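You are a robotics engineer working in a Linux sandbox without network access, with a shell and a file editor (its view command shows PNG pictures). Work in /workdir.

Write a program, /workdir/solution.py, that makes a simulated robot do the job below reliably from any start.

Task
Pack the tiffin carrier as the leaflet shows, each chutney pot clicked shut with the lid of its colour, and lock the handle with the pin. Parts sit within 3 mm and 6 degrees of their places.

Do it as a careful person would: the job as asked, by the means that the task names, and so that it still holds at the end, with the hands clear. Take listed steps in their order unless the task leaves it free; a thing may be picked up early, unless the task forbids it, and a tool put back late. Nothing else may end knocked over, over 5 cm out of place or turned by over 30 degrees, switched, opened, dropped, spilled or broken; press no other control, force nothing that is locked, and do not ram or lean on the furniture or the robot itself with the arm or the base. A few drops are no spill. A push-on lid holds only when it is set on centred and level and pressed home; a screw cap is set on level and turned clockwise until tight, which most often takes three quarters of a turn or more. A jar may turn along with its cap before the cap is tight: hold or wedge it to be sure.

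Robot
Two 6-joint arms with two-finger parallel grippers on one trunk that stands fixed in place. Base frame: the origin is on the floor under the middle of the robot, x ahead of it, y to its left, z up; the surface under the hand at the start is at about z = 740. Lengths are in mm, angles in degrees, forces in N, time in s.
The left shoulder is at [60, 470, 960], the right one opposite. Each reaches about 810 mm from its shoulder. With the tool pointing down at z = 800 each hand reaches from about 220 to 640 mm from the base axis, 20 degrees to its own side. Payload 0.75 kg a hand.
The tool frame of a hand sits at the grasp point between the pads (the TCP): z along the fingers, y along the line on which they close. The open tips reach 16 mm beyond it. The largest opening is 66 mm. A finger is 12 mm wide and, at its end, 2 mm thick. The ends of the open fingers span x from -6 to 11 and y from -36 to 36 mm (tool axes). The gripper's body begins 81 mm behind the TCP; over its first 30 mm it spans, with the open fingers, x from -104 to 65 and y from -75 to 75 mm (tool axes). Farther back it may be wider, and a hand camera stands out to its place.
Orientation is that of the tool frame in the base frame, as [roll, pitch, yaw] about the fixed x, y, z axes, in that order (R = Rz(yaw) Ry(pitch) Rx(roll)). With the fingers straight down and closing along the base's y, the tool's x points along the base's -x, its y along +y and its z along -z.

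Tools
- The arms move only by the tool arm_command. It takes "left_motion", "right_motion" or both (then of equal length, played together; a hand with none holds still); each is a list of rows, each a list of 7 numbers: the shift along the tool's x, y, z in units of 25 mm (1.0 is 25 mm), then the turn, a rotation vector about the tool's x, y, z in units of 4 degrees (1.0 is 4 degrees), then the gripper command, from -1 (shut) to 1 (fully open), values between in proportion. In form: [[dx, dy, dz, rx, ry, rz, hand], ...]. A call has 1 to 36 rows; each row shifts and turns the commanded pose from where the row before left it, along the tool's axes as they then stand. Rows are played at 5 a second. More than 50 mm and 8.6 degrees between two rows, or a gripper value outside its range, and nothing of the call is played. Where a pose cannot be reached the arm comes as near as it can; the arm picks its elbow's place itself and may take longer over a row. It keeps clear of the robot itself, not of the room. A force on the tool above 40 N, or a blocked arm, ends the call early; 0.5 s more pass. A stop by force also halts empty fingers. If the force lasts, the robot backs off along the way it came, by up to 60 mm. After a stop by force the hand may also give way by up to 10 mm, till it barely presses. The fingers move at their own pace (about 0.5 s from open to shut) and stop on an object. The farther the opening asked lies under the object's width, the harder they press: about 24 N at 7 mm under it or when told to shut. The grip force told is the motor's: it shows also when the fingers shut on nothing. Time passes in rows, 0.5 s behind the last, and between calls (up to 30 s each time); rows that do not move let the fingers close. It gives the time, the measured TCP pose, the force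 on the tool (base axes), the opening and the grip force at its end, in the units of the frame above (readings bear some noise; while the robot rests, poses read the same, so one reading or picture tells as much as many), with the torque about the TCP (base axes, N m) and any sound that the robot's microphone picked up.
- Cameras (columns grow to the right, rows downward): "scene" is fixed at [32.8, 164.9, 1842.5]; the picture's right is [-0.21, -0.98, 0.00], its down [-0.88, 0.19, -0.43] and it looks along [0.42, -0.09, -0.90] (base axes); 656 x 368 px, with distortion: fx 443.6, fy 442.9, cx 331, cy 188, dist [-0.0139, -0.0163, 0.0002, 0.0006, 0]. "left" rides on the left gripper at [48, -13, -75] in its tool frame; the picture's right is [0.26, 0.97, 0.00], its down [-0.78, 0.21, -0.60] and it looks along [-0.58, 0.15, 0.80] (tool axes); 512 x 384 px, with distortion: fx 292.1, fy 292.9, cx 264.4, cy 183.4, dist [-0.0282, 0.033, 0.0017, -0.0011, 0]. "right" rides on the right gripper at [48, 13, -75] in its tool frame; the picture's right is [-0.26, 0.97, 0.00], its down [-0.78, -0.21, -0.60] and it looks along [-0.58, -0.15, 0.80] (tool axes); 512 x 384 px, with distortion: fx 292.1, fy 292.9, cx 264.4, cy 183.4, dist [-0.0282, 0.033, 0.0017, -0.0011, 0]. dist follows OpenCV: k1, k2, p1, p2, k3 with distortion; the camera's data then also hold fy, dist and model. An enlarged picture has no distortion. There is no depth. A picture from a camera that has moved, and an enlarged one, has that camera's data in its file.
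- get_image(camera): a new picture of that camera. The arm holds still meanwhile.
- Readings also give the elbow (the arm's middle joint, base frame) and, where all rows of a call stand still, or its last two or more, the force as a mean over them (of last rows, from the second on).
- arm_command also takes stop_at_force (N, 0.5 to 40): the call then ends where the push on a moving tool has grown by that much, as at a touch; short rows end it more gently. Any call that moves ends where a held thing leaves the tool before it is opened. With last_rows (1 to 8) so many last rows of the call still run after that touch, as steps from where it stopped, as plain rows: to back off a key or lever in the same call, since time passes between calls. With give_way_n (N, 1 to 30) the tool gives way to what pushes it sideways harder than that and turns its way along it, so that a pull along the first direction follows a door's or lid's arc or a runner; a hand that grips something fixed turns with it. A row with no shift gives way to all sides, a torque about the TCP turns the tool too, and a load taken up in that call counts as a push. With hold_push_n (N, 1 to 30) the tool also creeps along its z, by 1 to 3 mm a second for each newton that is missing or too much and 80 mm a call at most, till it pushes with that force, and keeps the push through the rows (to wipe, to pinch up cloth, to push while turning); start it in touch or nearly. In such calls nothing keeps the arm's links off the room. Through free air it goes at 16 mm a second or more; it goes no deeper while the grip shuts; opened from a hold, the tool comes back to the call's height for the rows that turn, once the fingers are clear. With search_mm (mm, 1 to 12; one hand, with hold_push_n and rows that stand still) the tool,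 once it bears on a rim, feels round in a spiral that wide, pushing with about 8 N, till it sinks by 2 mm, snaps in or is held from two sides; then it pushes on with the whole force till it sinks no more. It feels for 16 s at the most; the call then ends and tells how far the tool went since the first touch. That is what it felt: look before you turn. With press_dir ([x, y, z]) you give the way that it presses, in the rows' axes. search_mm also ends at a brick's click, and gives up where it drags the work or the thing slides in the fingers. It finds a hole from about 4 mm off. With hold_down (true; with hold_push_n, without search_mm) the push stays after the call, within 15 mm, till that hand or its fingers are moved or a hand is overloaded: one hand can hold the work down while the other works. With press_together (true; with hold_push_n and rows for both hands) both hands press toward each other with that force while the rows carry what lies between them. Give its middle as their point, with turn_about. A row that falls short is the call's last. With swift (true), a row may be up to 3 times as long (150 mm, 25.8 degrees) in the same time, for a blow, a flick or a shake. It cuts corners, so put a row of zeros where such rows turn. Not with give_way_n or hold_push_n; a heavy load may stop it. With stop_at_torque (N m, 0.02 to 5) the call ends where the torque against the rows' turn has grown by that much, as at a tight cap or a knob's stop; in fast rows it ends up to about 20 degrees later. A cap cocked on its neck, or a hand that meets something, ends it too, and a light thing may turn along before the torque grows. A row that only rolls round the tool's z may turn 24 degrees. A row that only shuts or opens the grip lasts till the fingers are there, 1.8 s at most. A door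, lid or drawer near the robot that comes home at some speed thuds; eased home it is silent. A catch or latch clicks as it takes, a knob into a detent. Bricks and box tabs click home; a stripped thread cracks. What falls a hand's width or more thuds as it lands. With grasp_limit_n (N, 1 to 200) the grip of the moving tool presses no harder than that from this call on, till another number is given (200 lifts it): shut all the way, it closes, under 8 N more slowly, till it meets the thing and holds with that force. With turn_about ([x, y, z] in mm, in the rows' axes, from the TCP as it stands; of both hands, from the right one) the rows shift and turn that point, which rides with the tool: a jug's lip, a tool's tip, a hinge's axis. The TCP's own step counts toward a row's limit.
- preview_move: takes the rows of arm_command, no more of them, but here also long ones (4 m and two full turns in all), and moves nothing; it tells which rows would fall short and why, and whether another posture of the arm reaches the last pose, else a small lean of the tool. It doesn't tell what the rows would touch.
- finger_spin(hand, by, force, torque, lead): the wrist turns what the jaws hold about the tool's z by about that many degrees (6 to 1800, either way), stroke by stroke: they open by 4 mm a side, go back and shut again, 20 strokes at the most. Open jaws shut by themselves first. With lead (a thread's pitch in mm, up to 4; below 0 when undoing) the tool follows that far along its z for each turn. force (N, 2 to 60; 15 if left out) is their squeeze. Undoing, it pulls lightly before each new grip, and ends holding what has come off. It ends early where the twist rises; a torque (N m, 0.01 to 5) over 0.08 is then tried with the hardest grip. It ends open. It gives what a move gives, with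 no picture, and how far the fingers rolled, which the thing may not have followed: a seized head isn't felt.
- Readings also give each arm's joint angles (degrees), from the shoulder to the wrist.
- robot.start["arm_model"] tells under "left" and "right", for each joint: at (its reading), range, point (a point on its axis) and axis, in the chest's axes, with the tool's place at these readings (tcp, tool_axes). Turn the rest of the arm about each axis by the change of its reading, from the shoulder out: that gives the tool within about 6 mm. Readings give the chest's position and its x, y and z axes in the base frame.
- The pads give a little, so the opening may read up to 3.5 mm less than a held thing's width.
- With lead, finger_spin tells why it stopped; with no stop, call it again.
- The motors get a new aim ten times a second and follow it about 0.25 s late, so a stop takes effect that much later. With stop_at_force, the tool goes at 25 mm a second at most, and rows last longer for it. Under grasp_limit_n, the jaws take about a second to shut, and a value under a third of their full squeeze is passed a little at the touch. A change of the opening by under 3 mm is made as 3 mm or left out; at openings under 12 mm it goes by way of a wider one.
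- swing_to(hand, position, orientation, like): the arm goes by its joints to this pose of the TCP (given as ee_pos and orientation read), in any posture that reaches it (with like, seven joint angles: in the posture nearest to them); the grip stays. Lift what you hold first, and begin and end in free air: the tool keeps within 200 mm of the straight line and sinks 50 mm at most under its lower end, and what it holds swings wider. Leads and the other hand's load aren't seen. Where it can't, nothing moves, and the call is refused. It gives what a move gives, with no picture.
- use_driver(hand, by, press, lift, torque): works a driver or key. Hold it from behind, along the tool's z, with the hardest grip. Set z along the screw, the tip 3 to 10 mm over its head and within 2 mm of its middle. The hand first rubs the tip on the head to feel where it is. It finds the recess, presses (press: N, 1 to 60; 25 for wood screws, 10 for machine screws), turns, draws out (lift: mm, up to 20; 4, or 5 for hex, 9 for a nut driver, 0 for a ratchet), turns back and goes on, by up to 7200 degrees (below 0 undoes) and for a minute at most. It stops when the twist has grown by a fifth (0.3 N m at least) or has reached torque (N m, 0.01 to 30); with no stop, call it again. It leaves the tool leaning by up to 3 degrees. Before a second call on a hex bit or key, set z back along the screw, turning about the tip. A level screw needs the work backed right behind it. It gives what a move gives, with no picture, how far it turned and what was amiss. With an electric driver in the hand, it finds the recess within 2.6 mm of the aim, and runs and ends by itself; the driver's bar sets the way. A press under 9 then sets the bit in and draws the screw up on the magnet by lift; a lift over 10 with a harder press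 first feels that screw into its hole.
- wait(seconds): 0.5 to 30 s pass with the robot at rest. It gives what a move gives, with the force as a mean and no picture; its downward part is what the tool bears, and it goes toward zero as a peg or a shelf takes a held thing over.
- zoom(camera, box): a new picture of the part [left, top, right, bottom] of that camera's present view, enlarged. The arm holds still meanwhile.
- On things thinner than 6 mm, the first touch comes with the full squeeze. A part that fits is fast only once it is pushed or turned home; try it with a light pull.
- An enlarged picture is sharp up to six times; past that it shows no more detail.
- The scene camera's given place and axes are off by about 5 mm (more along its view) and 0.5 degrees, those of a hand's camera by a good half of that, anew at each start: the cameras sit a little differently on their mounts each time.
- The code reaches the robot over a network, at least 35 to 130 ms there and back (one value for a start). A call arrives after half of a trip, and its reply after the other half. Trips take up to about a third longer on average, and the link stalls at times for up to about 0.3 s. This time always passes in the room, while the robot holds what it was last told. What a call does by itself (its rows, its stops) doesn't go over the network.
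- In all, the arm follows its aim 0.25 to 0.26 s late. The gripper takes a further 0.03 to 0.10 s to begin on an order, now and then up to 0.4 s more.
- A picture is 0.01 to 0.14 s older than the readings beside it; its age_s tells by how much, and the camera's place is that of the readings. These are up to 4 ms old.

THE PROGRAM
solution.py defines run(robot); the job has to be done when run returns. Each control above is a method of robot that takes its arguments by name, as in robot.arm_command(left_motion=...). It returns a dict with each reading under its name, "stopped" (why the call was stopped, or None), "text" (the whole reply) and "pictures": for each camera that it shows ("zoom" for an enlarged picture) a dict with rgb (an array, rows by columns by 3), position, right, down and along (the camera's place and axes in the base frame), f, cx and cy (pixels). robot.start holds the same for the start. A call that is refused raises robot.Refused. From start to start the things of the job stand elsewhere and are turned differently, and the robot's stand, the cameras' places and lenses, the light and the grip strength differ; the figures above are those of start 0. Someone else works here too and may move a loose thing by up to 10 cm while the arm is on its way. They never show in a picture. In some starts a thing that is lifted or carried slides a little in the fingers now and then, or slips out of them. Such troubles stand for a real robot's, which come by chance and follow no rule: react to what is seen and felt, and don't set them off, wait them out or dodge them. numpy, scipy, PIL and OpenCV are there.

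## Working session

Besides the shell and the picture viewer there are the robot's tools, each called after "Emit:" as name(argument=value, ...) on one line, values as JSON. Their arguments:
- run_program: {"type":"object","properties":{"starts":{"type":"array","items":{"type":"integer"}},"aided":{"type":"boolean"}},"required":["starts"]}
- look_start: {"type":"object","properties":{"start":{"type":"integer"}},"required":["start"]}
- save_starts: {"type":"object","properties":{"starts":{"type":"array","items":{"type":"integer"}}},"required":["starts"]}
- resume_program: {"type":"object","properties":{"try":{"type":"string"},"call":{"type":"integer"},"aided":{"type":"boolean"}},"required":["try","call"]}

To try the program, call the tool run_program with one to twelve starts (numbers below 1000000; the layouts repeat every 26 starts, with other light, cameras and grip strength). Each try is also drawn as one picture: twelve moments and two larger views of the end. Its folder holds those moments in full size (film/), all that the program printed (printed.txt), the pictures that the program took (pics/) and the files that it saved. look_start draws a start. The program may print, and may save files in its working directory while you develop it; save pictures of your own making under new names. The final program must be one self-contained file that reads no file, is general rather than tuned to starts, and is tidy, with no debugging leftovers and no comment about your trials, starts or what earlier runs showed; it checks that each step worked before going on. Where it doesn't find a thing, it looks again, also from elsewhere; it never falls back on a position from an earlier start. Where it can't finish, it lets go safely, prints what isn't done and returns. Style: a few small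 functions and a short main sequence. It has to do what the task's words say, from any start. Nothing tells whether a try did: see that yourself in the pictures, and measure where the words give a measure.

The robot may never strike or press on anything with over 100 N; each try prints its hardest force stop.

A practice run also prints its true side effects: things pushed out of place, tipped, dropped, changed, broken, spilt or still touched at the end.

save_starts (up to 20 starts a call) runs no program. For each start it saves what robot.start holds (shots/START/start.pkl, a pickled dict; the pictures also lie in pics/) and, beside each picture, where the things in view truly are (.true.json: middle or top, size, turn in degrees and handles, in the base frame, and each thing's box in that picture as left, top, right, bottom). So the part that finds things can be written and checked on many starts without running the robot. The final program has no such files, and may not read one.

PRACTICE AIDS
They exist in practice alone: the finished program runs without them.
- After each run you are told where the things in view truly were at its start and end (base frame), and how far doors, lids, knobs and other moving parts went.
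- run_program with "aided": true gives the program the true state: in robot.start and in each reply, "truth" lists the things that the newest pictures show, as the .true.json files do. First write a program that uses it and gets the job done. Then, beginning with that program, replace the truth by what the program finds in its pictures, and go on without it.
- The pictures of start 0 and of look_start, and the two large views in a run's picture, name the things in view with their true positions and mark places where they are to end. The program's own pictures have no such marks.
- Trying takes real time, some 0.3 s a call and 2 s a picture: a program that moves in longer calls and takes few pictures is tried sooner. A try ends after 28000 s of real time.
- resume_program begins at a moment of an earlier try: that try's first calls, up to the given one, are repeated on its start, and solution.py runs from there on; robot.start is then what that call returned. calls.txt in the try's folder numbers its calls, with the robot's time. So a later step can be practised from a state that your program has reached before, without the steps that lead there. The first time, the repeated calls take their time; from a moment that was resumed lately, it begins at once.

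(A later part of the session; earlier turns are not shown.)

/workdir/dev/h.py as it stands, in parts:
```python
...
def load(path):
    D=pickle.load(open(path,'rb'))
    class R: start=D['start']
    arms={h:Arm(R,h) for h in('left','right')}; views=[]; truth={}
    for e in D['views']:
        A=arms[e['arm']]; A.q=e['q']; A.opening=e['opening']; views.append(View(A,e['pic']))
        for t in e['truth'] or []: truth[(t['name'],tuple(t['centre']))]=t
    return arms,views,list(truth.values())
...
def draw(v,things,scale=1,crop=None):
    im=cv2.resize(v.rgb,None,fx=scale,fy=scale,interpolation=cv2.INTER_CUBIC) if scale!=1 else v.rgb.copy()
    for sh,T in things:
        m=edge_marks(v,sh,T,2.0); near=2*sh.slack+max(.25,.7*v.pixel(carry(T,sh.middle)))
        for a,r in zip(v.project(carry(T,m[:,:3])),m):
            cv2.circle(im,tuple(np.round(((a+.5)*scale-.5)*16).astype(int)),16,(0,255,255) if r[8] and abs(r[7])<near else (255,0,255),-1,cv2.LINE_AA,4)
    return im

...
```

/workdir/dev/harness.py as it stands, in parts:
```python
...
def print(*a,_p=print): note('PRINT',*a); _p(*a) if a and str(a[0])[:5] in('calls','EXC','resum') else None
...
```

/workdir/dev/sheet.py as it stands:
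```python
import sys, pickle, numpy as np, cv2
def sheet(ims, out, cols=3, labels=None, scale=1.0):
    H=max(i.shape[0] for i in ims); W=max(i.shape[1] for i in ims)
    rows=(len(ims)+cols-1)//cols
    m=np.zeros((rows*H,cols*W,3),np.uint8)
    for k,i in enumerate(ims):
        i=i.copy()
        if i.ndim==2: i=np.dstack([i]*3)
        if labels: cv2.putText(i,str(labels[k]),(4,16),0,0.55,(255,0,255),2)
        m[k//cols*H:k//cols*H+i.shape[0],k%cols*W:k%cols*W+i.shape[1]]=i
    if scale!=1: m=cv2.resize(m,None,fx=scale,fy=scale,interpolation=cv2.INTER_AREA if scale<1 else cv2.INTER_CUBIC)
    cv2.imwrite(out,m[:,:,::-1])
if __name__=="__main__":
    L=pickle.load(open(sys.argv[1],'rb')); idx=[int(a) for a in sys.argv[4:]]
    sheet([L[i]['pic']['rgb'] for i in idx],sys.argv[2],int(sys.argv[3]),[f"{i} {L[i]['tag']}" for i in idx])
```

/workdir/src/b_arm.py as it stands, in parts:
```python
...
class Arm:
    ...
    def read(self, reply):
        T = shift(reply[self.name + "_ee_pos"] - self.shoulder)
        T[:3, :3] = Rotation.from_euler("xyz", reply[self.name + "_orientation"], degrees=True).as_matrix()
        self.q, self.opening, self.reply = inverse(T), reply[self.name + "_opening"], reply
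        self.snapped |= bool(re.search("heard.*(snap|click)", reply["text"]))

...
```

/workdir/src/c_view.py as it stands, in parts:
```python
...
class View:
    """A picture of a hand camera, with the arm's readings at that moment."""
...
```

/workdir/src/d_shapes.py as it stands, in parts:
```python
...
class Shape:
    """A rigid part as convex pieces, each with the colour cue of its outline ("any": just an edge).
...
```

Emit:
run_program(starts=[190,192,197,200], aided=true)

```text
start 190: the program ran to its end; ended at 1068 s after 366 calls; force stops 0; side effects: none; picture: runs/036_start190/film.png
truly, at the start (base frame, mm): tiffin carrier middle [479.0, 240.0, 827.0], turned -94.0 degrees; ribbed tin middle [357.0, 414.0, 764.0], turned -87.0 degrees; three well tin middle [362.0, 628.0, 764.0], turned -91.0 degrees; quartered tin middle [549.0, 579.0, 764.0], turned 91.0 degrees; cheela roll middle [362.0, -251.0, 753.0], turned 36.0 degrees; cheela roll middle [403.0, -145.0, 761.0], turned -170.0 degrees; cheela roll middle [469.0, -83.0, 761.0], turned 19.0 degrees; laddoo middle [305.0, -165.0, 764.0], turned -91.0 degrees; laddoo middle [529.0, 16.0, 756.0], turned 174.0 degrees; laddoo middle [475.0, -169.0, 764.0], turned -91.0 degrees; laddoo middle [458.0, 25.0, 756.0], turned 111.0 degrees; green chutney pot middle [394.0, 21.0, 753.0], turned -89.0 degrees; red chutney pot middle [340.0, 63.0, 753.0], turned -104.0 degrees; green chutney pot middle [273.0, 26.0, 753.0], turned -32.0 degrees; tiffin lid middle [518.0, 402.0, 749.0], turned -90.0 degrees; carrying handle middle [344.0, 216.0, 786.0], turned -87.0 degrees
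truly, at the end (base frame, mm): tiffin carrier middle [472.0, 233.0, 827.0], turned -90.0 degrees; ribbed tin middle [473.0, 232.0, 770.0], turned -90.0 degrees; three well tin middle [473.0, 233.0, 812.0], turned 89.0 degrees; quartered tin middle [472.0, 232.0, 854.0], turned -90.0 degrees; cheela roll middle [362.0, -251.0, 753.0], turned 36.0 degrees; cheela roll middle [403.0, -145.0, 761.0], turned -170.0 degrees; cheela roll middle [469.0, -83.0, 761.0], turned 19.0 degrees; laddoo middle [305.0, -165.0, 764.0], turned -91.0 degrees; laddoo middle [529.0, 16.0, 756.0], turned 174.0 degrees; laddoo middle [475.0, -169.0, 764.0], turned -91.0 degrees; laddoo middle [458.0, 25.0, 756.0], turned 111.0 degrees; green chutney pot middle [394.0, 21.0, 753.0], turned -89.0 degrees; red chutney pot middle [340.0, 63.0, 753.0], turned -104.0 degrees; green chutney pot middle [273.0, 26.0, 753.0], turned -32.0 degrees; tiffin lid middle [473.0, 232.0, 881.0], turned -110.0 degrees; carrying handle middle [471.0, 234.0, 917.0], turned -90.0 degrees
calls 366 real 861 cpu 44

start 192: the program ran to its end; ended at 1174 s after 391 calls; force stops 0; side effects: none; picture: runs/036_start192/film.png
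truly, at the start (base frame, mm): tiffin carrier middle [527.0, 235.0, 827.0], turned -91.0 degrees; ribbed tin middle [411.0, 439.0, 764.0], turned -86.0 degrees; three well tin middle [501.0, 617.0, 764.0], turned -97.0 degrees; quartered tin middle [745.0, 557.0, 764.0], turned 79.0 degrees; cheela roll middle [506.0, -185.0, 761.0], turned -137.0 degrees; cheela roll middle [605.0, 48.0, 753.0], turned -113.0 degrees; cheela roll middle [343.0, -240.0, 753.0], turned -176.0 degrees; laddoo middle [385.0, -160.0, 764.0], turned -90.0 degrees; laddoo middle [541.0, 16.0, 756.0], turned -150.0 degrees; laddoo middle [661.0, -71.0, 756.0], turned 133.0 degrees; laddoo middle [562.0, -76.0, 764.0], turned -90.0 degrees; green chutney pot middle [314.0, -84.0, 753.0], turned -147.0 degrees; red chutney pot middle [418.0, 101.0, 753.0], turned -81.0 degrees; green chutney pot middle [358.0, 84.0, 753.0], turned 155.0 degrees; tiffin lid middle [569.0, 414.0, 749.0], turned -86.0 degrees; carrying handle middle [384.0, 235.0, 786.0], turned -91.0 degrees
truly, at the end (base frame, mm): tiffin carrier middle [499.0, 220.0, 827.0], turned -86.0 degrees; ribbed tin middle [498.0, 219.0, 770.0], turned -86.0 degrees; three well tin middle [499.0, 219.0, 812.0], turned 94.0 degrees; quartered tin middle [499.0, 218.0, 854.0], turned 95.0 degrees; cheela roll middle [506.0, -185.0, 761.0], turned -137.0 degrees; cheela roll middle [605.0, 48.0, 753.0], turned -113.0 degrees; cheela roll middle [343.0, -240.0, 753.0], turned -176.0 degrees; laddoo middle [385.0, -160.0, 764.0], turned -90.0 degrees; laddoo middle [541.0, 16.0, 756.0], turned -150.0 degrees; laddoo middle [661.0, -71.0, 756.0], turned 133.0 degrees; laddoo middle [562.0, -76.0, 764.0], turned -90.0 degrees;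 green chutney pot middle [314.0, -84.0, 753.0], turned -147.0 degrees; red chutney pot middle [418.0, 101.0, 753.0], turned -81.0 degrees; green chutney pot middle [358.0, 84.0, 753.0], turned 155.0 degrees; tiffin lid middle [498.0, 218.0, 881.0], turned -112.0 degrees; carrying handle middle [498.0, 220.0, 917.0], turned -86.0 degrees
calls 391 real 957 cpu 48

start 197: the program ran to its end; ended at 1507 s after 488 calls; force stops 0; side effects: none; picture: runs/036_start197/film.png
truly, at the start (base frame, mm): tiffin carrier middle [540.0, 218.0, 827.0], turned -84.0 degrees; ribbed tin middle [424.0, 420.0, 764.0], turned -90.0 degrees; three well tin middle [401.0, 586.0, 764.0], turned -173.0 degrees; quartered tin middle [595.0, 598.0, 764.0], turned -22.0 degrees; cheela roll middle [577.0, 58.0, 753.0], turned -81.0 degrees; cheela roll middle [348.0, -246.0, 753.0], turned 138.0 degrees; cheela roll middle [611.0, -32.0, 753.0], turned 76.0 degrees; laddoo middle [385.0, -160.0, 764.0], turned -90.0 degrees; laddoo middle [460.0, -160.0, 764.0], turned -90.0 degrees; laddoo middle [660.0, -182.0, 756.0], turned 168.0 degrees; laddoo middle [675.0, -84.0, 756.0], turned -173.0 degrees; green chutney pot middle [446.0, 28.0, 753.0], turned -67.0 degrees; red chutney pot middle [450.0, 98.0, 753.0], turned -86.0 degrees; green chutney pot middle [376.0, 20.0, 753.0], turned -86.0 degrees; tiffin lid middle [568.0, 394.0, 749.0], turned -90.0 degrees; carrying handle middle [395.0, 213.0, 786.0], turned -96.0 degrees
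truly, at the end (base frame, mm): tiffin carrier middle [524.0, 184.0, 827.0], turned -80.0 degrees; ribbed tin middle [524.0, 183.0, 770.0], turned -81.0 degrees; three well tin middle [525.0, 184.0, 812.0], turned 99.0 degrees; quartered tin middle [525.0, 184.0, 854.0], turned -81.0 degrees; cheela roll middle [577.0, 58.0, 753.0], turned -81.0 degrees; cheela roll middle [348.0, -246.0, 753.0], turned 138.0 degrees; cheela roll middle [611.0, -32.0, 753.0], turned 76.0 degrees; laddoo middle [385.0, -160.0, 764.0], turned -90.0 degrees; laddoo middle [460.0, -160.0, 764.0], turned -90.0 degrees; laddoo middle [660.0, -182.0, 756.0], turned 168.0 degrees; laddoo middle [675.0, -84.0, 756.0], turned -173.0 degrees; green chutney pot middle [446.0, 28.0, 753.0], turned -67.0 degrees; red chutney pot middle [450.0, 98.0, 753.0], turned -86.0 degrees; green chutney pot middle [376.0, 20.0, 753.0], turned -86.0 degrees; tiffin lid middle [525.0, 185.0, 881.0], turned -31.0 degrees; carrying handle middle [524.0, 185.0, 917.0], turned -80.0 degrees
calls 488 real 1299 cpu 59

start 200: the program ran to its end; ended at 3139 s after 1183 calls; force stops 0; side effects: none; picture: runs/036_start200/film.png
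truly, at the start (base frame, mm): tiffin carrier middle [496.0, 191.0, 827.0], turned -84.0 degrees; ribbed tin middle [360.0, 360.0, 764.0], turned -90.0 degrees; three well tin middle [384.0, 569.0, 764.0], turned 92.0 degrees; quartered tin middle [653.0, 526.0, 764.0], turned -91.0 degrees; cheela roll middle [306.0, -164.0, 761.0], turned -94.0 degrees; cheela roll middle [561.0, 46.0, 753.0], turned -90.0 degrees; cheela roll middle [676.0, -102.0, 753.0], turned 61.0 degrees; laddoo middle [337.0, -232.0, 764.0], turned -87.0 degrees; laddoo middle [412.0, -228.0, 764.0], turned -87.0 degrees; laddoo middle [506.0, -224.0, 764.0], turned -87.0 degrees; laddoo middle [667.0, -203.0, 756.0], turned 89.0 degrees; green chutney pot middle [445.0, -5.0, 753.0], turned -25.0 degrees; red chutney pot middle [330.0, -37.0, 753.0], turned -53.0 degrees; green chutney pot middle [323.0, 26.0, 753.0], turned -52.0 degrees; tiffin lid middle [522.0, 350.0, 749.0], turned -89.0 degrees; carrying handle middle [342.0, 158.0, 786.0], turned -92.0 degrees
truly, at the end (base frame, mm): tiffin carrier middle [498.0, 189.0, 827.0], turned -81.0 degrees; ribbed tin middle [499.0, 188.0, 770.0], turned -81.0 degrees; three well tin middle [498.0, 187.0, 812.0], turned -82.0 degrees; quartered tin middle [498.0, 188.0, 854.0], turned -82.0 degrees; cheela roll middle [306.0, -164.0, 761.0], turned -94.0 degrees; cheela roll middle [561.0, 46.0, 753.0], turned -90.0 degrees; cheela roll middle [676.0, -102.0, 753.0], turned 61.0 degrees; laddoo middle [337.0, -232.0, 764.0], turned -87.0 degrees; laddoo middle [412.0, -228.0, 764.0], turned -87.0 degrees; laddoo middle [506.0, -224.0, 764.0], turned -87.0 degrees; laddoo middle [667.0, -203.0, 756.0], turned 89.0 degrees; green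 chutney pot middle [447.0, -3.0, 754.0], turned -29.0 degrees; red chutney pot middle [330.0, -37.0, 753.0], turned -53.0 degrees; green chutney pot middle [323.0, 26.0, 753.0], turned -52.0 degrees; tiffin lid middle [496.0, 189.0, 881.0], turned -109.0 degrees; carrying handle middle [498.0, 190.0, 917.0], turned -81.0 degrees
EXC the pin could not be packed
calls 1183 real 2497 cpu 145
```

```bash
cd /workdir; for s in 190 192 197; do echo == $s; grep "SEEN pin\|CAUGHT\|SLIDE\|TRUE\|LEAVE\|DRAWN\|PRINT\|TRIAL\|PLAN pin" runs/036_start$s/notes.txt | cut -c1-200; done
```

```text
== 190
[70] TRUE survey [479.0, 240.0, 827.0] -94.00 believed [480.  243.1] 86.16 []
[100]   DRAWN [ -8.4 -14.    0. ] [-6.2 -9.4] 2.32 [[-5.3, -6.7, -2.0], [-6.6, -6.0, -1.8], [-1.4, -0.4, -0.7]]
[104] TRUE before [472.0, 234.0, 827.0] -90.00 believed [474. 233.] 88.49 []
[111] TRUE ribbed tin [472.0, 234.0, 827.0] -90.00 believed [473.7 236.3] 90.06 []
[259] PLAN pin right 0.53 l20 t0 d0 [294.4 226.1 763.7] -> [472.8 236.3 899.3]
[306]   CAUGHT True [[-0.7, 0.4, 2.5], [-0.0, 2.8, 10.6], [0.3, 0.6, -0.1]]
[307]   LEAVE from [-3.   0.7 -1.5] to [-0.6  0.5 -1.2] lines 1
[314] SEEN pin [ 0.5 -0.4 -0.6] [ 0.   0.  -0.3] 1.00 misfit 0.24 in carrier [ 0.5 -0.4] []
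[315] TRUE pin [472.0, 234.0, 827.0] -91.00 believed [472.9 236.3] 90.28 []
[316] TRIAL -5
[319] SLIDE pin [ 5.5 -0.4  0. ]
[333]   LEAVE from [ 5.5 -0.2 -0.4] to [-0.1  1.  -0.9] lines 1
[340] SEEN pin [ 1.8 -0.7 -1.1] [ 0.   0.  -0.4] 1.00 misfit 0.82 in carrier [-3.2 -0.7] []
[341] TRUE pin [472.0, 233.0, 827.0] -90.00 believed [472.8 236.1] 90.21 []
[341] TRIAL 0
[344] SLIDE pin [-3.2 -0.7  0. ]
[357]   LEAVE from [-3.2 -0.3 -0.7] to [0.  0.5 0. ] lines 1
[364] SEEN pin [-1.6 -0.2 -0.8] [ 0.   0.  -1.5] 1.00 misfit 0.71 in carrier [-1.6 -0.2] []
[365] TRUE pin [472.0, 233.0, 827.0] -90.00 believed [472.6 236.3] 90.32 []
== 192
[70] TRUE survey [527.0, 235.0, 827.0] -91.00 believed [521.7 236.7] 88.87 []
[97]   DRAWN [-30.8 -25.2   0. ] [-28.  -15.3] 3.54 [[-7.2, -11.0, -2.2], [-8.2, -11.6, -2.0], [-1.3, -1.2, 0.4]]
[101] TRUE before [499.0, 220.0, 827.0] -85.00 believed [494.  221.1] 92.42 []
[108] TRUE ribbed tin [499.0, 220.0, 827.0] -85.00 believed [493.3 221.5] 94.09 []
[143] PRINT no grip reaches the quartered tin
[278] PLAN pin right 0.80 l20 t0 d0 [330.3 249.7 764.7] -> [493.5 221.6 900.1]
[334]   CAUGHT True [[-0.5, 0.7, 1.6], [1.8, 1.3, 11.6], [1.0, 0.1, -1.5]]
[335]   LEAVE from [-2.7  0.7  0.8] to [0.1 0.1 0.7] lines 1
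[341] SEEN pin [ 0.3 -1.6 -0.8] [ 0.   0.  -0.7] 1.00 misfit 0.35 in carrier [ 0.3 -1.6] []
[342] TRUE pin [499.0, 220.0, 827.0] -86.00 believed [493.1 221.4] 95.08 []
[343] TRIAL -5
[346] SLIDE pin [ 5.3 -1.6  0. ]
[360]   LEAVE from [ 5.3 -0.5 -1.4] to [ 0.3 -0.5 -0.6] lines 1
[367] SEEN pin [ 1.4 -0.3 -0.6] [0.  0.  0.5] 1.00 misfit 0.64 in carrier [-3.6 -0.3] []
[368] TRUE pin [499.0, 220.0, 827.0] -86.00 believed [492.9 220.6] 94.36 []
[368] TRIAL 0
[371] SLIDE pin [-3.6 -0.3  0. ]
[383]   LEAVE from [-3.6 -0.2 -0.3] to [ 0.3 -0.9  0.6] lines 3
[389] SEEN pin [ 0.4 -1.1 -1.2] [ 0.   0.  -1.3] 1.00 misfit 0.29 in carrier [ 0.4 -1.1] []
[390] TRUE pin [499.0, 220.0, 827.0] -86.00 believed [493.2 221.1] 95.03 []
== 197
[70] TRUE survey [540.0, 218.0, 827.0] -84.00 believed [544.5 216.2] 95.71 []
[99]   DRAWN [-19.6 -36.4   0. ] [-17.8 -31. ] 3.08 [[-9.8, -12.3, -3.0], [-10.2, -12.4, -3.2], [-0.6, -0.8, -0.0]]
[103] TRUE before [523.0, 188.0, 827.0] -80.00 believed [526.2 184.8] 98.79 []
[110] TRUE ribbed tin [523.0, 188.0, 827.0] -80.00 believed [527.4 186.1] 98.91 []
[246] PLAN pin right 0.45 l20 t0 d0 [351.  228.  764.3] -> [527.4 185.8 900. ]
[302]   CAUGHT False [[-1.5, 0.6, -5.7], [-0.2, 0.9, 1.8], [-0.3, 0.3, -4.7]]
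[302] PRINT the pin missed a hole
[318] PRINT the right arm cannot reach
[345] PLAN pin right 0.46 l20 t0 d0 [350.3 228.8 763.2] -> [527.  186.2 901. ]
[401]   CAUGHT True [[-1.6, 3.7, -1.3], [1.5, 2.2, 13.2], [1.9, 0.4, 1.3]]
[405]   LEAVE from [-6.   2.4  0.8] to [-1.1 -0.   1.8] lines 4
[411] SEEN pin [ 4.1 -0.3 -0.5] [ 0.   0.  -0.1] 0.75 misfit 1.86 in carrier [ 4.1 -0.3] []
[412] TRUE pin [524.0, 185.0, 827.0] -80.00 believed [529.7 181.9] 99.71 []
[415] SLIDE pin [ 4.1 -0.3  0. ]
[430]   LEAVE from [ 4.1 -0.1 -0.2] to [ 0.3 -0.  -0. ] lines 4
[437] SEEN pin [0.1 0.4 0. ] [0.  0.  0.2] 0.88 misfit 0.08 in carrier [0.1 0.4] []
[438] TRUE pin [524.0, 185.0, 827.0] -80.00 believed [529.8 181.8] 99.80 []
[439] TRIAL -5
[442] SLIDE pin [5.1 0.4 0. ]
[456]   LEAVE from [5.1 0.2 0.4] to [ 0.4 -0.   1. ] lines 2
[463] SEEN pin [2.1 0.5 0.5] [0.  0.  0.2] 0.71 misfit 0.95 in carrier [-2.9  0.5] []
[464] TRUE pin [524.0, 185.0, 827.0] -80.00 believed [529.  181.6] 100.01 []
[464] TRIAL 0
[467] SLIDE pin [-2.9  0.5  0. ]
[479]   LEAVE from [-2.9  0.2  0.4] to [-0.5  1.9  0. ] lines 1
[486] SEEN pin [ 1.3  0.3 -0.3] [0.  0.  0.1] 0.79 misfit 0.59 in carrier [1.3 0.3] []
[487] TRUE pin [524.0, 184.0, 827.0] -80.00 believed [529.6 181.5] 99.70 []
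```

```bash
cd /workdir; grep "SEEN\|CAUGHT\|SLIDE\|TRUE\|LEAVE\|DRAWN\|PRINT\|TRIAL\|PLAN\|FOUND\|thread_pin\|SOUND" runs/036_start200/notes.txt | cut -c1-230 | head -90
```

```text
[70] TRUE survey [496.0, 191.0, 827.0] -84.00 believed [492.1 190.1] 95.82 []
[70] PLAN ribbed tin left 0.05 l0 t0 d0 [357.5 359.4 740. ] -> [492.1 190.1 746.1]
[100] TRUE before [496.0, 190.0, 827.0] -83.00 believed [491.8 189.7] 95.82 []
[106] SEEN ribbed tin [-0.8 -1.   0.9] [0.4 0.4 0. ] 0.98 misfit 0.65 in carrier [-0.8 -1. ] [([-1.0, -1.0, 30.0], 0.0, 0)]
[107] TRUE ribbed tin [496.0, 190.0, 827.0] -83.00 believed [492. 189.] 96.71 []
[108] PLAN three-well tin left 0.05 l0 t0 d0 [382.8 568.7 740.2] -> [492.6 188.7 788.1]
[143] SEEN three-well tin [-0.7 -0.3  1. ] [ 0.3  0.  -0.1] 0.97 misfit 0.70 in carrier [-1.1 -0.7] [([-1.0, -1.0, 72.0], 0.0, 0)]
[144] PLAN quartered tin left 0.06 l0 t0 d0 [651.4 523.5 739.8] -> [493.  188.5 830.1]
[183] SEEN quartered tin [-2.2 -0.4  0.9] [-0.2 -0.1 -0.1] 0.97 misfit 1.51 in carrier [-2.8 -0.7] [([-3.0, -2.0, 114.0], 0.0, 0)]
[183] SLIDE quartered tin [-2.2 -0.4  0. ]
[204] SEEN quartered tin [-1.   1.   0.9] [-0.2 -0.1 -0.5] 0.97 misfit 0.90 in carrier [-1.6  0.7] [([-2.0, 0.0, 114.0], -1.0, 0)]
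[205] PLAN tiffin lid left 0.04 l-5 t0 d0 [519.7 349.4 740. ] -> [492.7 188.4 872.2]
[237] SEEN tiffin lid [-1.  -0.1 -0.4] [0.  0.  0.4] 0.87 misfit 0.98 in carrier [-1.8  0.3] [([-2.0, -1.0, 141.0], '', 0)]
[238] PLAN handle left 0.05 l-5 t0 d0 [338.3 158.7 761.6] -> [493.2 188.9 891.2]
[270] SEEN handle [1.1 1.5 0.7] [0.  0.  0.3] 0.92 misfit 0.78 in carrier [1.1 1.5] [([1.0, 1.0, 177.0], 0.0, 0)]
[271] PLAN pin right 0.17 l15 t0 d0 [289.  171.7 764. ] -> [492.7 189.3 899.1]
[356]   thread_pin False yaw 96.75 [[-0.3, 0.0, 1.2], [-0.6, -0.3, 0.7], [0.7, 0.1, -0.8], [0.2, -0.6, 1.7], [0.7, -0.3, 1.3], [1.3, -0.6, 2.4], [0.0, 0.2, -0.3], [1.3, -0.5, 2.2], [3.1, 1.6, 2.3]]
[356] PRINT the pin missed a hole
[371] PRINT the right arm cannot reach
[390] FOUND pin [287.5 174.9 763.3] []
[399] PLAN pin right 0.17 l15 t0 d0 [287.5 174.9 763.3] -> [492.3 190.1 899.7]
[456]   thread_pin False yaw 95.90 [[1.8, 2.4, 2.4], [1.3, 1.4, 4.3], [2.4, 1.6, 1.8], [0.8, 1.7, 4.3], [4.6, 3.1, 2.3], [1.9, 1.4, 4.6], [2.8, 1.4, 2.7], [2.6, 1.3, 2.6], [0.4, 1.3, 4.2]]
[456] PRINT the pin missed a hole
[493]   thread_pin False yaw 93.97 [[-1.0, -0.5, -0.7], [0.4, 1.3, 0.7], [0.8, 0.4, -1.0], [-0.1, -0.7, 0.2], [-0.8, -0.8, 0.2], [-0.6, 1.0, -1.4], [-1.0, -0.4, 1.3], [0.0, 0.4, 0.0], [7.3, 6.2, 2.3]]
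[493] PRINT the pin missed a hole
[541]   thread_pin False yaw 92.96 [[0.4, -0.5, 2.3], [0.3, 0.2, 0.0], [0.6, 0.3, -3.4], [0.4, 1.5, -2.0], [0.6, 1.6, -2.4], [0.5, 0.9, -1.3], [1.0, 1.8, -2.6], [1.7, 1.8, -1.7], [2.0, 1.8, -2.0]]
[541] PRINT the pin missed a hole
[622]   thread_pin False yaw 92.67 [[-0.9, 0.9, 2.9], [-0.7, 0.5, 0.4], [-0.4, -0.2, -0.3], [-0.2, -0.5, -0.7], [-0.7, -0.7, -1.0], [-1.5, 0.1, -3.2], [0.5, 0.2, 0.0], [2.9, 2.7, -0.7], [-1.7, 1.0, 1.7]]
[622] PRINT the pin missed a hole
[652] PRINT the pin's tip is not to be seen
[670] FOUND pin [293.7 178.  769.6] []
[748] PRINT the carrier is not in sight
[757] FOUND pin [293.6 178.3 769.8] []
[835] PRINT the carrier is not in sight
[844] FOUND pin [293.6 178.  769.4] []
[922] PRINT the carrier is not in sight
[931] FOUND pin [293.5 178.  769.3] []
[1009] PRINT the carrier is not in sight
[1018] FOUND pin [293.6 177.9 769. ] []
[1096] PRINT the carrier is not in sight
[1105] FOUND pin [293.5 178.3 769.8] []
[1183] PRINT the carrier is not in sight
[1183] PRINT EXC the pin could not be packed
```

```bash
cd /workdir; awk -F'[][]' '$2>=271 && $2<=372' runs/036_start200/notes.txt | cut -c1-170; python3 - <<'P'
import pickle,numpy as np
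np.set_printoptions(precision=1,suppress=True,linewidth=200)
M=pickle.load(open('/workdir/runs/036_start200/log.pkl','rb'))['moves']
for m in M:
    if 292<=m['n']<=372: print(m['n'],int(m['side']),m['rows'],m['wish'],m['miss'],np.array(m['force']).round(0))
P
```

```text
[271] checkpoint handle t 727.60
[271] PLAN pin right 0.17 l15 t0 d0 [289.  171.7 764. ] -> [492.7 189.3 899.1]
[275]   jaws 66.00 -> 66.00 F 0.10 miss [-0.5 -1.5  2.1] [-0.3 -2.1  4. ]
[276]   fit#95 closed carrier  0.58 [ 1.2 -0.2  0.4] [0. 0. 0.]
[276]   fit#96 closed carrier  0.58 [-0.1 -0.   0.4] [0. 0. 0.]
[280]   fit#97 pin hand 0.91 [-1.3  0.  -0.6] [-0.  -0.  -0.3]
[283]   fit#98 pin hand 0.89 [ 0.4  0.4 -0.1] [-0.  0.  0.]
[285]   jaws 0.00 -> 16.80 F 32.70 miss [-0.   0.7 -0.1] [-0.   0.7 -0.2]
[288]   fit#99 pin hand 0.87 [ 0.2  0.6 -0.4] [0.7 0.5 0.4]
[289] checkpoint holding pin t 779.40
[291]   fit#100 pin hand 0.66 [ 0.2  0.1 -0.3] [0.  0.7 0. ]
[292]   fit#101 tip hand 0.73 [ 0.  0. -0.] [ 0.  -0.  -0.1]
[299]   fit#102 holes  0.34 [-0.7  0.   1. ] [0.  0.  0.1]
[299]   fit#103 holes  0.36 [-0.3 -0.  -0.6] [0.  0.  0.1]
[299]   fit#104 holes  0.47 [-0.  -0.  -0.6] [ 0.   0.  -0.1]
[299]   fit#105 holes  0.72 [ 0.5 -0.  -1. ] [0.  0.  0.4]
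[299]   fit#106 holes  0.29 [ 0.5  0.  -0.3] [ 0.   0.  -0.4]
[308]   fit#107 holes  0.33 [ 0.3  0.  -0.2] [0.  0.  0.1]
[308]   fit#108 holes  0.33 [ 0.  -0.   0.2] [0. 0. 0.]
[308]   fit#109 holes  0.65 [-0.4 -0.1 -0.3] [0.  0.  0.2]
[308]   fit#110 holes  0.64 [ 1.5  0.  -0.3] [0.  0.  0.2]
[308]   fit#111 holes  0.27 [ 0.2  0.  -0.2] [0. 0. 0.]
[320]   fit#112 holes  0.32 [0.  0.  0.2] [0. 0. 0.]
[320]   fit#113 holes  0.68 [-1.1 -0.   0.2] [ 0.  0. -0.]
[320]   fit#114 holes  0.70 [0.6 0.1 0.2] [ 0.  0. -0.]
[320]   fit#115 holes  0.26 [-0.4 -0.   0.4] [0.  0.  0.1]
[320]   fit#116 holes  0.23 [-0.2 -0.   0.2] [0.  0.  0.1]
[331]   fit#117 holes  0.32 [-0.2 -0.1 -0.1] [0.  0.  0.3]
[331]   fit#118 holes  0.32 [ 0.6  0.  -0. ] [ 0.   0.  -0.1]
[331]   fit#119 holes  0.72 [-0.1  0.1 -0.2] [ 0.  0. -0.]
[331]   fit#120 holes  0.59 [ 1.4  0.1 -0.2] [0.  0.  0.2]
[331]   fit#121 holes  0.24 [ 0.1 -0.  -0.2] [ 0.   0.  -0.1]
[344]   fit#122 holes  0.37 [-0.1 -0.   0. ] [0.  0.  0.1]
[344]   fit#123 holes  0.30 [ 0.3 -0.   0.4] [ 0.   0.  -0.1]
[344]   fit#124 holes  0.64 [0.  0.  0.4] [0.  0.  0.1]
[344]   fit#125 holes  0.27 [-0.1 -0.   0.3] [ 0.   0.  -0.3]
[344]   fit#126 holes  0.31 [-0.1  0.   0.4] [ 0.   0.  -0.3]
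[356]   thread_pin False yaw 96.75 [[-0.3, 0.0, 1.2], [-0.6, -0.3, 0.7], [0.7, 0.1, -0.8], [0.2, -0.6, 1.7], [0.7, -0.3, 1.3], [1.3, -0.6, 2.4], [0.0, 0.2, -0.3], [1.3, -
[356] PRINT the pin missed a hole
[360]   jaws 66.00 -> 66.00 F 0.10 miss [ 0.7 -0.5 -1.7] [ 0.7 -0.5 -1.9]
[361]   fit#127 closed carrier  0.72 [ 0.3  1.1 -0.6] [ 0.   0.  -0.4]
[361]   fit#128 closed carrier  0.70 [ 0.  -0.1 -0.5] [0. 0. 0.]
[364]   fit#129 pin hand 0.41 [ 1.3  0.5 -0.6] [-0.3  0.4 -0.6]
[365]   fit#130 tip hand 0.30 [-0.  0.  0.] [-0.   0.   0.1]
[367]   fit#131 pin hand 0.44 [ 0.6 -0.1  0.4] [-0.   0.6 -0.1]
[368]   fit#132 tip hand 0.48 [0. 0. 0.] [ 0.  -0.1 -0.2]
[370]   fit#133 pin hand 0.89 [0.6 0.  0.3] [-0.   0.2 -0.1]
[371]   fit#134 tip hand 0.59 [-0.  0. -0.] [ 0.  -0.1 -0. ]
[371] PRINT the right arm cannot reach
293 -1 27 [ 47.9  29.8  95.1 -87.6  16.6  22.7] [-0.1  0.2  1.7] [ 0.  1. -1.]
295 -1 20 [ 47.9  29.8  95.1 -87.6  16.6  22.7] [ 1.  -0.4  2.4] [ 0.  0. -1.]
296 -1 20 [ 48.1  30.   94.7 -87.1  16.8  22.2] [ 0.2 -0.2  1.8] [ 1.  1. -0.]
297 -1 20 [ 48.1  30.   94.7 -87.1  16.8  22.2] [0.6 0.2 2.3] [-1.  0. -2.]
298 -1 20 [ 48.1  30.   94.7 -87.1  16.8  22.2] [-0.7  0.2  0.5] [ 0. -2. -1.]
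300 -1 20 [ 48.3  30.4  94.1 -86.2  16.7  21.2] [-0.1  0.4  1. ] [ 2.  4. -2.]
301 -1 20 [ 48.3  30.4  94.1 -86.2  16.7  21.2] [1.5 0.6 2.7] [-1. -2. -0.]
302 -1 20 [ 48.3  30.4  94.1 -86.2  16.7  21.2] [ 0.3 -0.6 -0.4] [-2. -2.  1.]
303 -1 20 [ 48.3  30.4  94.1 -86.2  16.7  21.2] [-0.8 -0.3 -0.4] [ 2.  3. -1.]
304 -1 20 [ 48.3  30.4  94.1 -86.2  16.7  21.2] [-0.5 -0.  -0.6] [ 1.  0. -2.]
305 -1 26 [ 49.3  31.4  92.2 -83.5  17.5  18.9] [-3.6  2.3 -2.3] [ 2.  2. -1.]
306 -1 4 [ 48.3  30.4  94.1 -86.2  16.7  21.2] [-0.2 -1.7  0.5] [ 3.  5. -1.]
307 -1 20 [ 48.   30.1  94.9 -87.8  16.3  22.7] [-0.2 -0.9  0.7] [ 1.  2. -2.]
309 -1 20 [ 48.2  30.2  94.  -85.4  16.4  20.2] [ 0.7 -0.2  0.9] [ 0.  2. -0.]
310 -1 20 [ 48.2  30.2  94.  -85.4  16.4  20.2] [0.3 1.1 1. ] [-1.  0.  0.]
311 -1 20 [ 48.2  30.2  94.  -85.4  16.4  20.2] [-0.6 -1.  -2. ] [ 1.  0. -1.]
312 -1 20 [ 48.2  30.2  94.  -85.4  16.4  20.2] [-1.3  0.6 -1.6] [0. 0. 0.]
313 -1 20 [ 48.2  30.2  94.  -85.4  16.4  20.2] [-0.7 -0.6 -1.7] [ 1. -0. -1.]
314 -1 20 [ 48.2  30.2  94.  -85.4  16.4  20.2] [ 0.6 -0.7 -0.9] [ 2.  3. -1.]
315 -1 20 [ 48.2  30.2  94.  -85.4  16.4  20.2] [ 0.8 -0.2  0.2] [-0.  2. -1.]
316 -1 26 [ 49.2  31.2  92.1 -82.7  17.3  17.8] [-2.5  2.7 -1. ] [ 1.  1. -2.]
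317 -1 4 [ 48.2  30.2  94.  -85.4  16.4  20.2] [ 0.5 -0.6  1.7] [ 4.  4. -2.]
318 -1 20 [ 47.8  30.2  94.8 -88.   16.1  22.7] [0.3 1.4 2.2] [ 0. -0. -1.]
319 -1 20 [ 47.8  30.2  94.8 -88.   16.1  22.7] [-0.5 -0.6 -0.2] [ 1.  1. -2.]
321 -1 20 [ 48.4  30.1  94.4 -86.4  16.6  21.4] [-0.6 -0.3 -0.2] [ 2.  1. -1.]
322 -1 20 [ 48.4  30.1  94.4 -86.4  16.6  21.4] [-0.2  0.8  0.9] [ 0.  0. -2.]
323 -1 20 [ 48.4  30.1  94.4 -86.4  16.6  21.4] [0.6 0.1 0.6] [-2. -1. -1.]
324 -1 20 [ 48.4  30.1  94.4 -86.4  16.6  21.4] [-0.5 -0.8 -0.8] [ 1.  0. -1.]
325 -1 20 [ 48.4  30.1  94.4 -86.4  16.6  21.4] [ 0.1 -0.8 -0.8] [ 1.  1. -2.]
326 -1 20 [ 48.4  30.1  94.4 -86.4  16.6  21.4] [-0.8  0.8 -0.9] [ 1.  0. -0.]
327 -1 20 [ 48.4  30.1  94.4 -86.4  16.6  21.4] [ 0.2  0.1 -0.5] [-2. -2.  0.]
328 -1 26 [ 49.4  31.1  92.5 -83.7  17.4  19. ] [-2.1  3.1  0.3] [-1. -2. -1.]
329 -1 4 [ 48.4  30.1  94.4 -86.4  16.6  21.4] [-0.2 -1.7  0. ] [ 4.  6. -1.]
330 -1 20 [ 47.8  30.2  94.7 -87.8  16.   22.5] [-0.8 -0.5  0.2] [ 1.  1. -0.]
332 -1 20 [ 48.   30.7  93.4 -85.2  16.3  19.9] [-0.1 -1.3 -1.6] [ 1.  2. -2.]
333 -1 20 [ 48.   30.7  93.4 -85.2  16.3  19.9] [ 0.2  0.1 -0.8] [-0.  0. -2.]
334 -1 20 [ 48.   30.7  93.4 -85.2  16.3  19.9] [-0.5  0.1 -1.3] [0. 1. 0.]
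335 -1 20 [ 48.   30.7  93.4 -85.2  16.3  19.9] [-0.9  0.6  0.2] [ 0.  0. -0.]
336 -1 20 [ 48.   30.7  93.4 -85.2  16.3  19.9] [-0.9  1.2  0.7] [-0. -0. -2.]
337 -1 20 [ 48.   30.7  93.4 -85.2  16.3  19.9] [1.2 0.3 1.8] [-1. -1. -0.]
338 -1 20 [ 48.   30.7  93.4 -85.2  16.3  19.9] [-0.5 -0.7 -0.7] [ 1.  1. -1.]
339 -1 26 [ 49.   31.7  91.5 -82.5  17.2  17.6] [-1.9  3.1 -0.7] [-2. -1.  0.]
340 -1 4 [ 48.   30.7  93.4 -85.2  16.3  19.9] [ 0.5 -2.4  1.4] [ 4.  4. -2.]
341 -1 20 [ 47.9  30.2  94.8 -87.9  16.1  22.6] [-0.1  0.3  2.3] [ 0.  1. -2.]
342 -1 20 [ 47.9  30.2  94.8 -87.9  16.1  22.6] [ 1.  -0.1  2.3] [-1. -1. -1.]
343 -1 20 [ 47.9  30.2  94.8 -87.9  16.1  22.6] [-0.3 -0.1 -0.5] [ 1.  1. -1.]
345 -1 20 [ 48.2  30.8  94.  -87.2  16.3  22. ] [-0.3  0.4 -2.2] [ 1.  1. -0.]
346 -1 20 [ 48.2  30.8  94.  -87.2  16.3  22. ] [ 0.5  0.1 -1.8] [-1. -0.  0.]
347 -1 20 [ 48.2  30.8  94.  -87.2  16.3  22. ] [-1.9 -0.  -1.2] [ 2.  1. -1.]
348 -1 20 [ 48.2  30.8  94.  -87.2  16.3  22. ] [ 0.  -0.3  1.2] [ 2.  1. -0.]
349 -1 20 [ 48.2  30.8  94.  -87.2  16.3  22. ] [ 0.4 -0.5  0.7] [ 2.  1. -1.]
350 -1 26 [ 49.1  31.8  92.1 -84.3  17.2  19.6] [-0.1  0.7 -0.8] [-0. -1.  0.]
351 -1 23 [ 49.6  32.3  91.1 -83.   17.6  18.4] [0.6 0.2 1.7] [ 1.  2. -1.]
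352 -1 22 [ 50.   32.7  90.3 -81.9  18.   17.5] [0.2 0.7 1.3] [-2. -2. -0.]
353 -1 23 [ 50.4  33.3  89.3 -80.6  18.4  16.4] [0.4 1.3 2.4] [-2. -1. -1.]
354 -1 24 [ 51.   34.1  87.9 -78.8  19.1  14.8] [-0.2  0.  -0.3] [ 0. -0. -0.]
355 -1 23 [ 52.3  35.8  84.7 -75.2  20.5  11.7] [0.4 1.4 2.2] [ 1.  0. -0.]
356 -1 28 [ 55.   40.   76.8 -67.9  23.9   5.1] [-2.   2.9  2.3] [ 1.  0. -2.]
357 -1 21 [ 47.6  30.2  95.1 -89.   15.8  23.5] [ 0.4 -1.   2.7] [ 2.  2. -2.]
358 -1 27 [-20. -35. 120.  -0.  90.  -0.] [-3.9 -2.4 -3.6] [-0.  1.  2.]
359 1 16 [-17.7  20.4  65.4 -31.2  84.1 -97.4] [ 0.7 -0.5 -1.7] [-1.  0. -2.]
362 1 16 [ 20. -35. 120.   0.  90.   0.] [ 0.4 -1.1 -3.4] [-1. -1. -0.]
363 -1 23 [ 59.4   2.1 144.5 -83.2  35.5  30.1] [-1.5  2.3  4.1] [ 0.  2. -3.]
366 -1 5 [ 52.1  -2.8 140.6 -49.1  29.6  -4.9] [-1.   1.2 -0.1] [-1.  0. -1.]
369 -1 14 [ 72.   54.8  43.8 -30.6  71.  -16.5] [4.4 0.2 2. ] [2. 8. 0.]
372 -1 13 [ 62.   48.7  63.9  21.5  52.7 -33.3] [ 2.6 -0.3  0.1] [ 1.  1. -1.]
```

View /workdir/runs/036_start200/film.png

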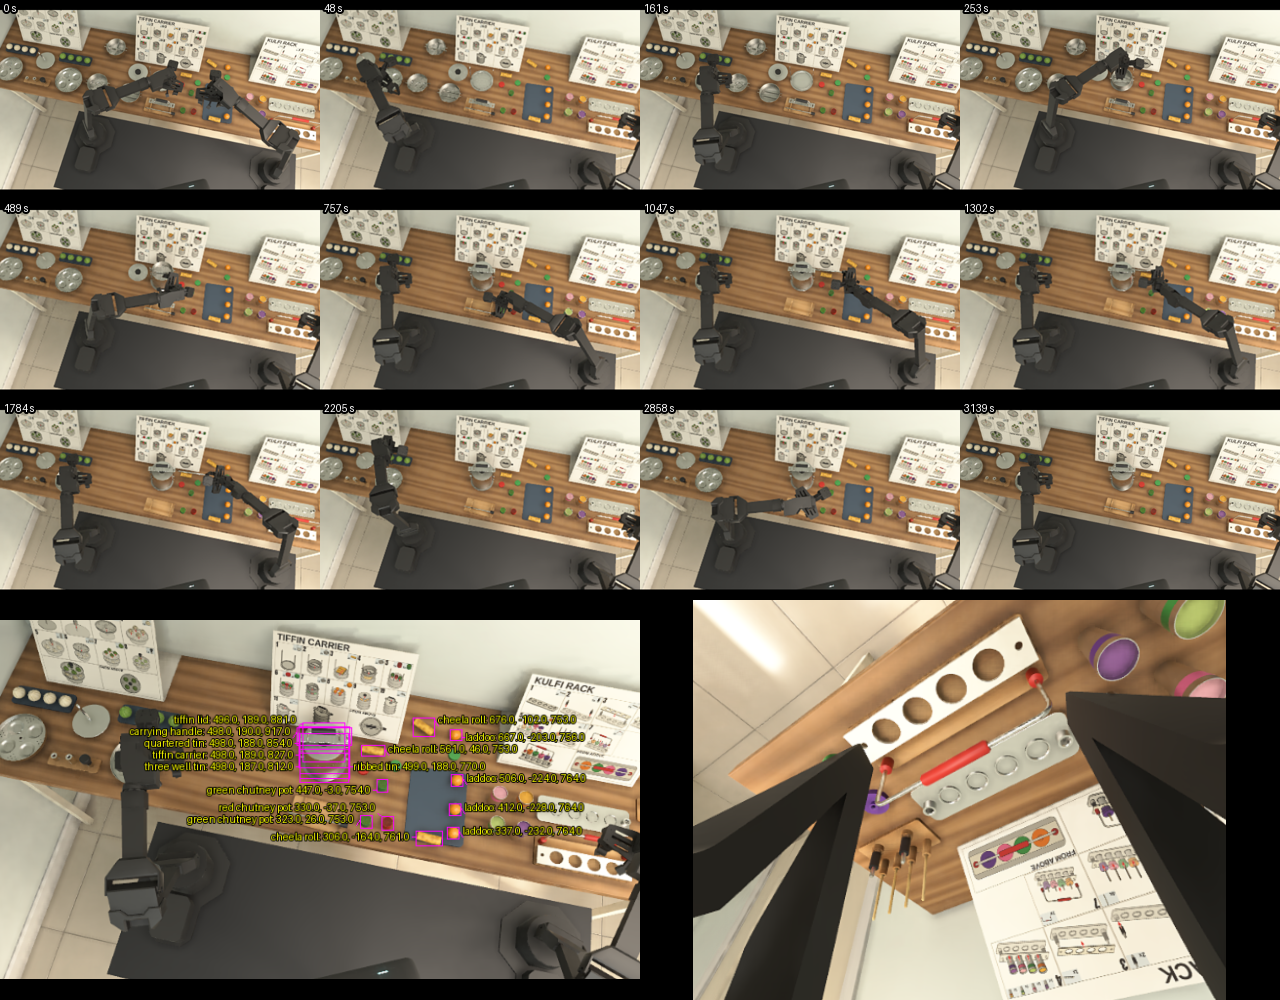

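```bash
cd /workdir; cat > dev/pf.py <<'P'
# draws logged fits: run, cols, fit numbers
exec(open('/workdir/dev/h.py').read())
def unpack(d):
    v=View.__new__(View); v.__dict__.update(d); v.rgb=cv2.imdecode(d['jpg'],1); v.clear=cv2.imdecode(d['clear'],0).astype(np.float32); v.smooth=cv2.GaussianBlur(v.rgb.astype(np.float32),(0,0),0.7)*d['tint']; return v
def fits_of(run): return pickle.load(open(f'/workdir/runs/{run}/log.pkl','rb'))['fits']
if __name__=='__main__':
    F=fits_of(sys.argv[1]); ims=[];lab=[]
    for k in map(int,sys.argv[3:]):
        f=F[k]; v=unpack(f['views'][0]); sh=Shape(f['name'],f['pieces'],slack=f['slack'])
        ims.append(draw(v,[(sh,f['T'])],1.3)); lab.append(f"{k} n{f['n']} {f['name']} {f['share']:.2f}")
    sheet(ims,'/workdir/tmp/a.png',int(sys.argv[2]),lab)
P
python3 dev/pf.py 036_start200 3 99 100 101 105 109 124
```

```text
(no output)
```

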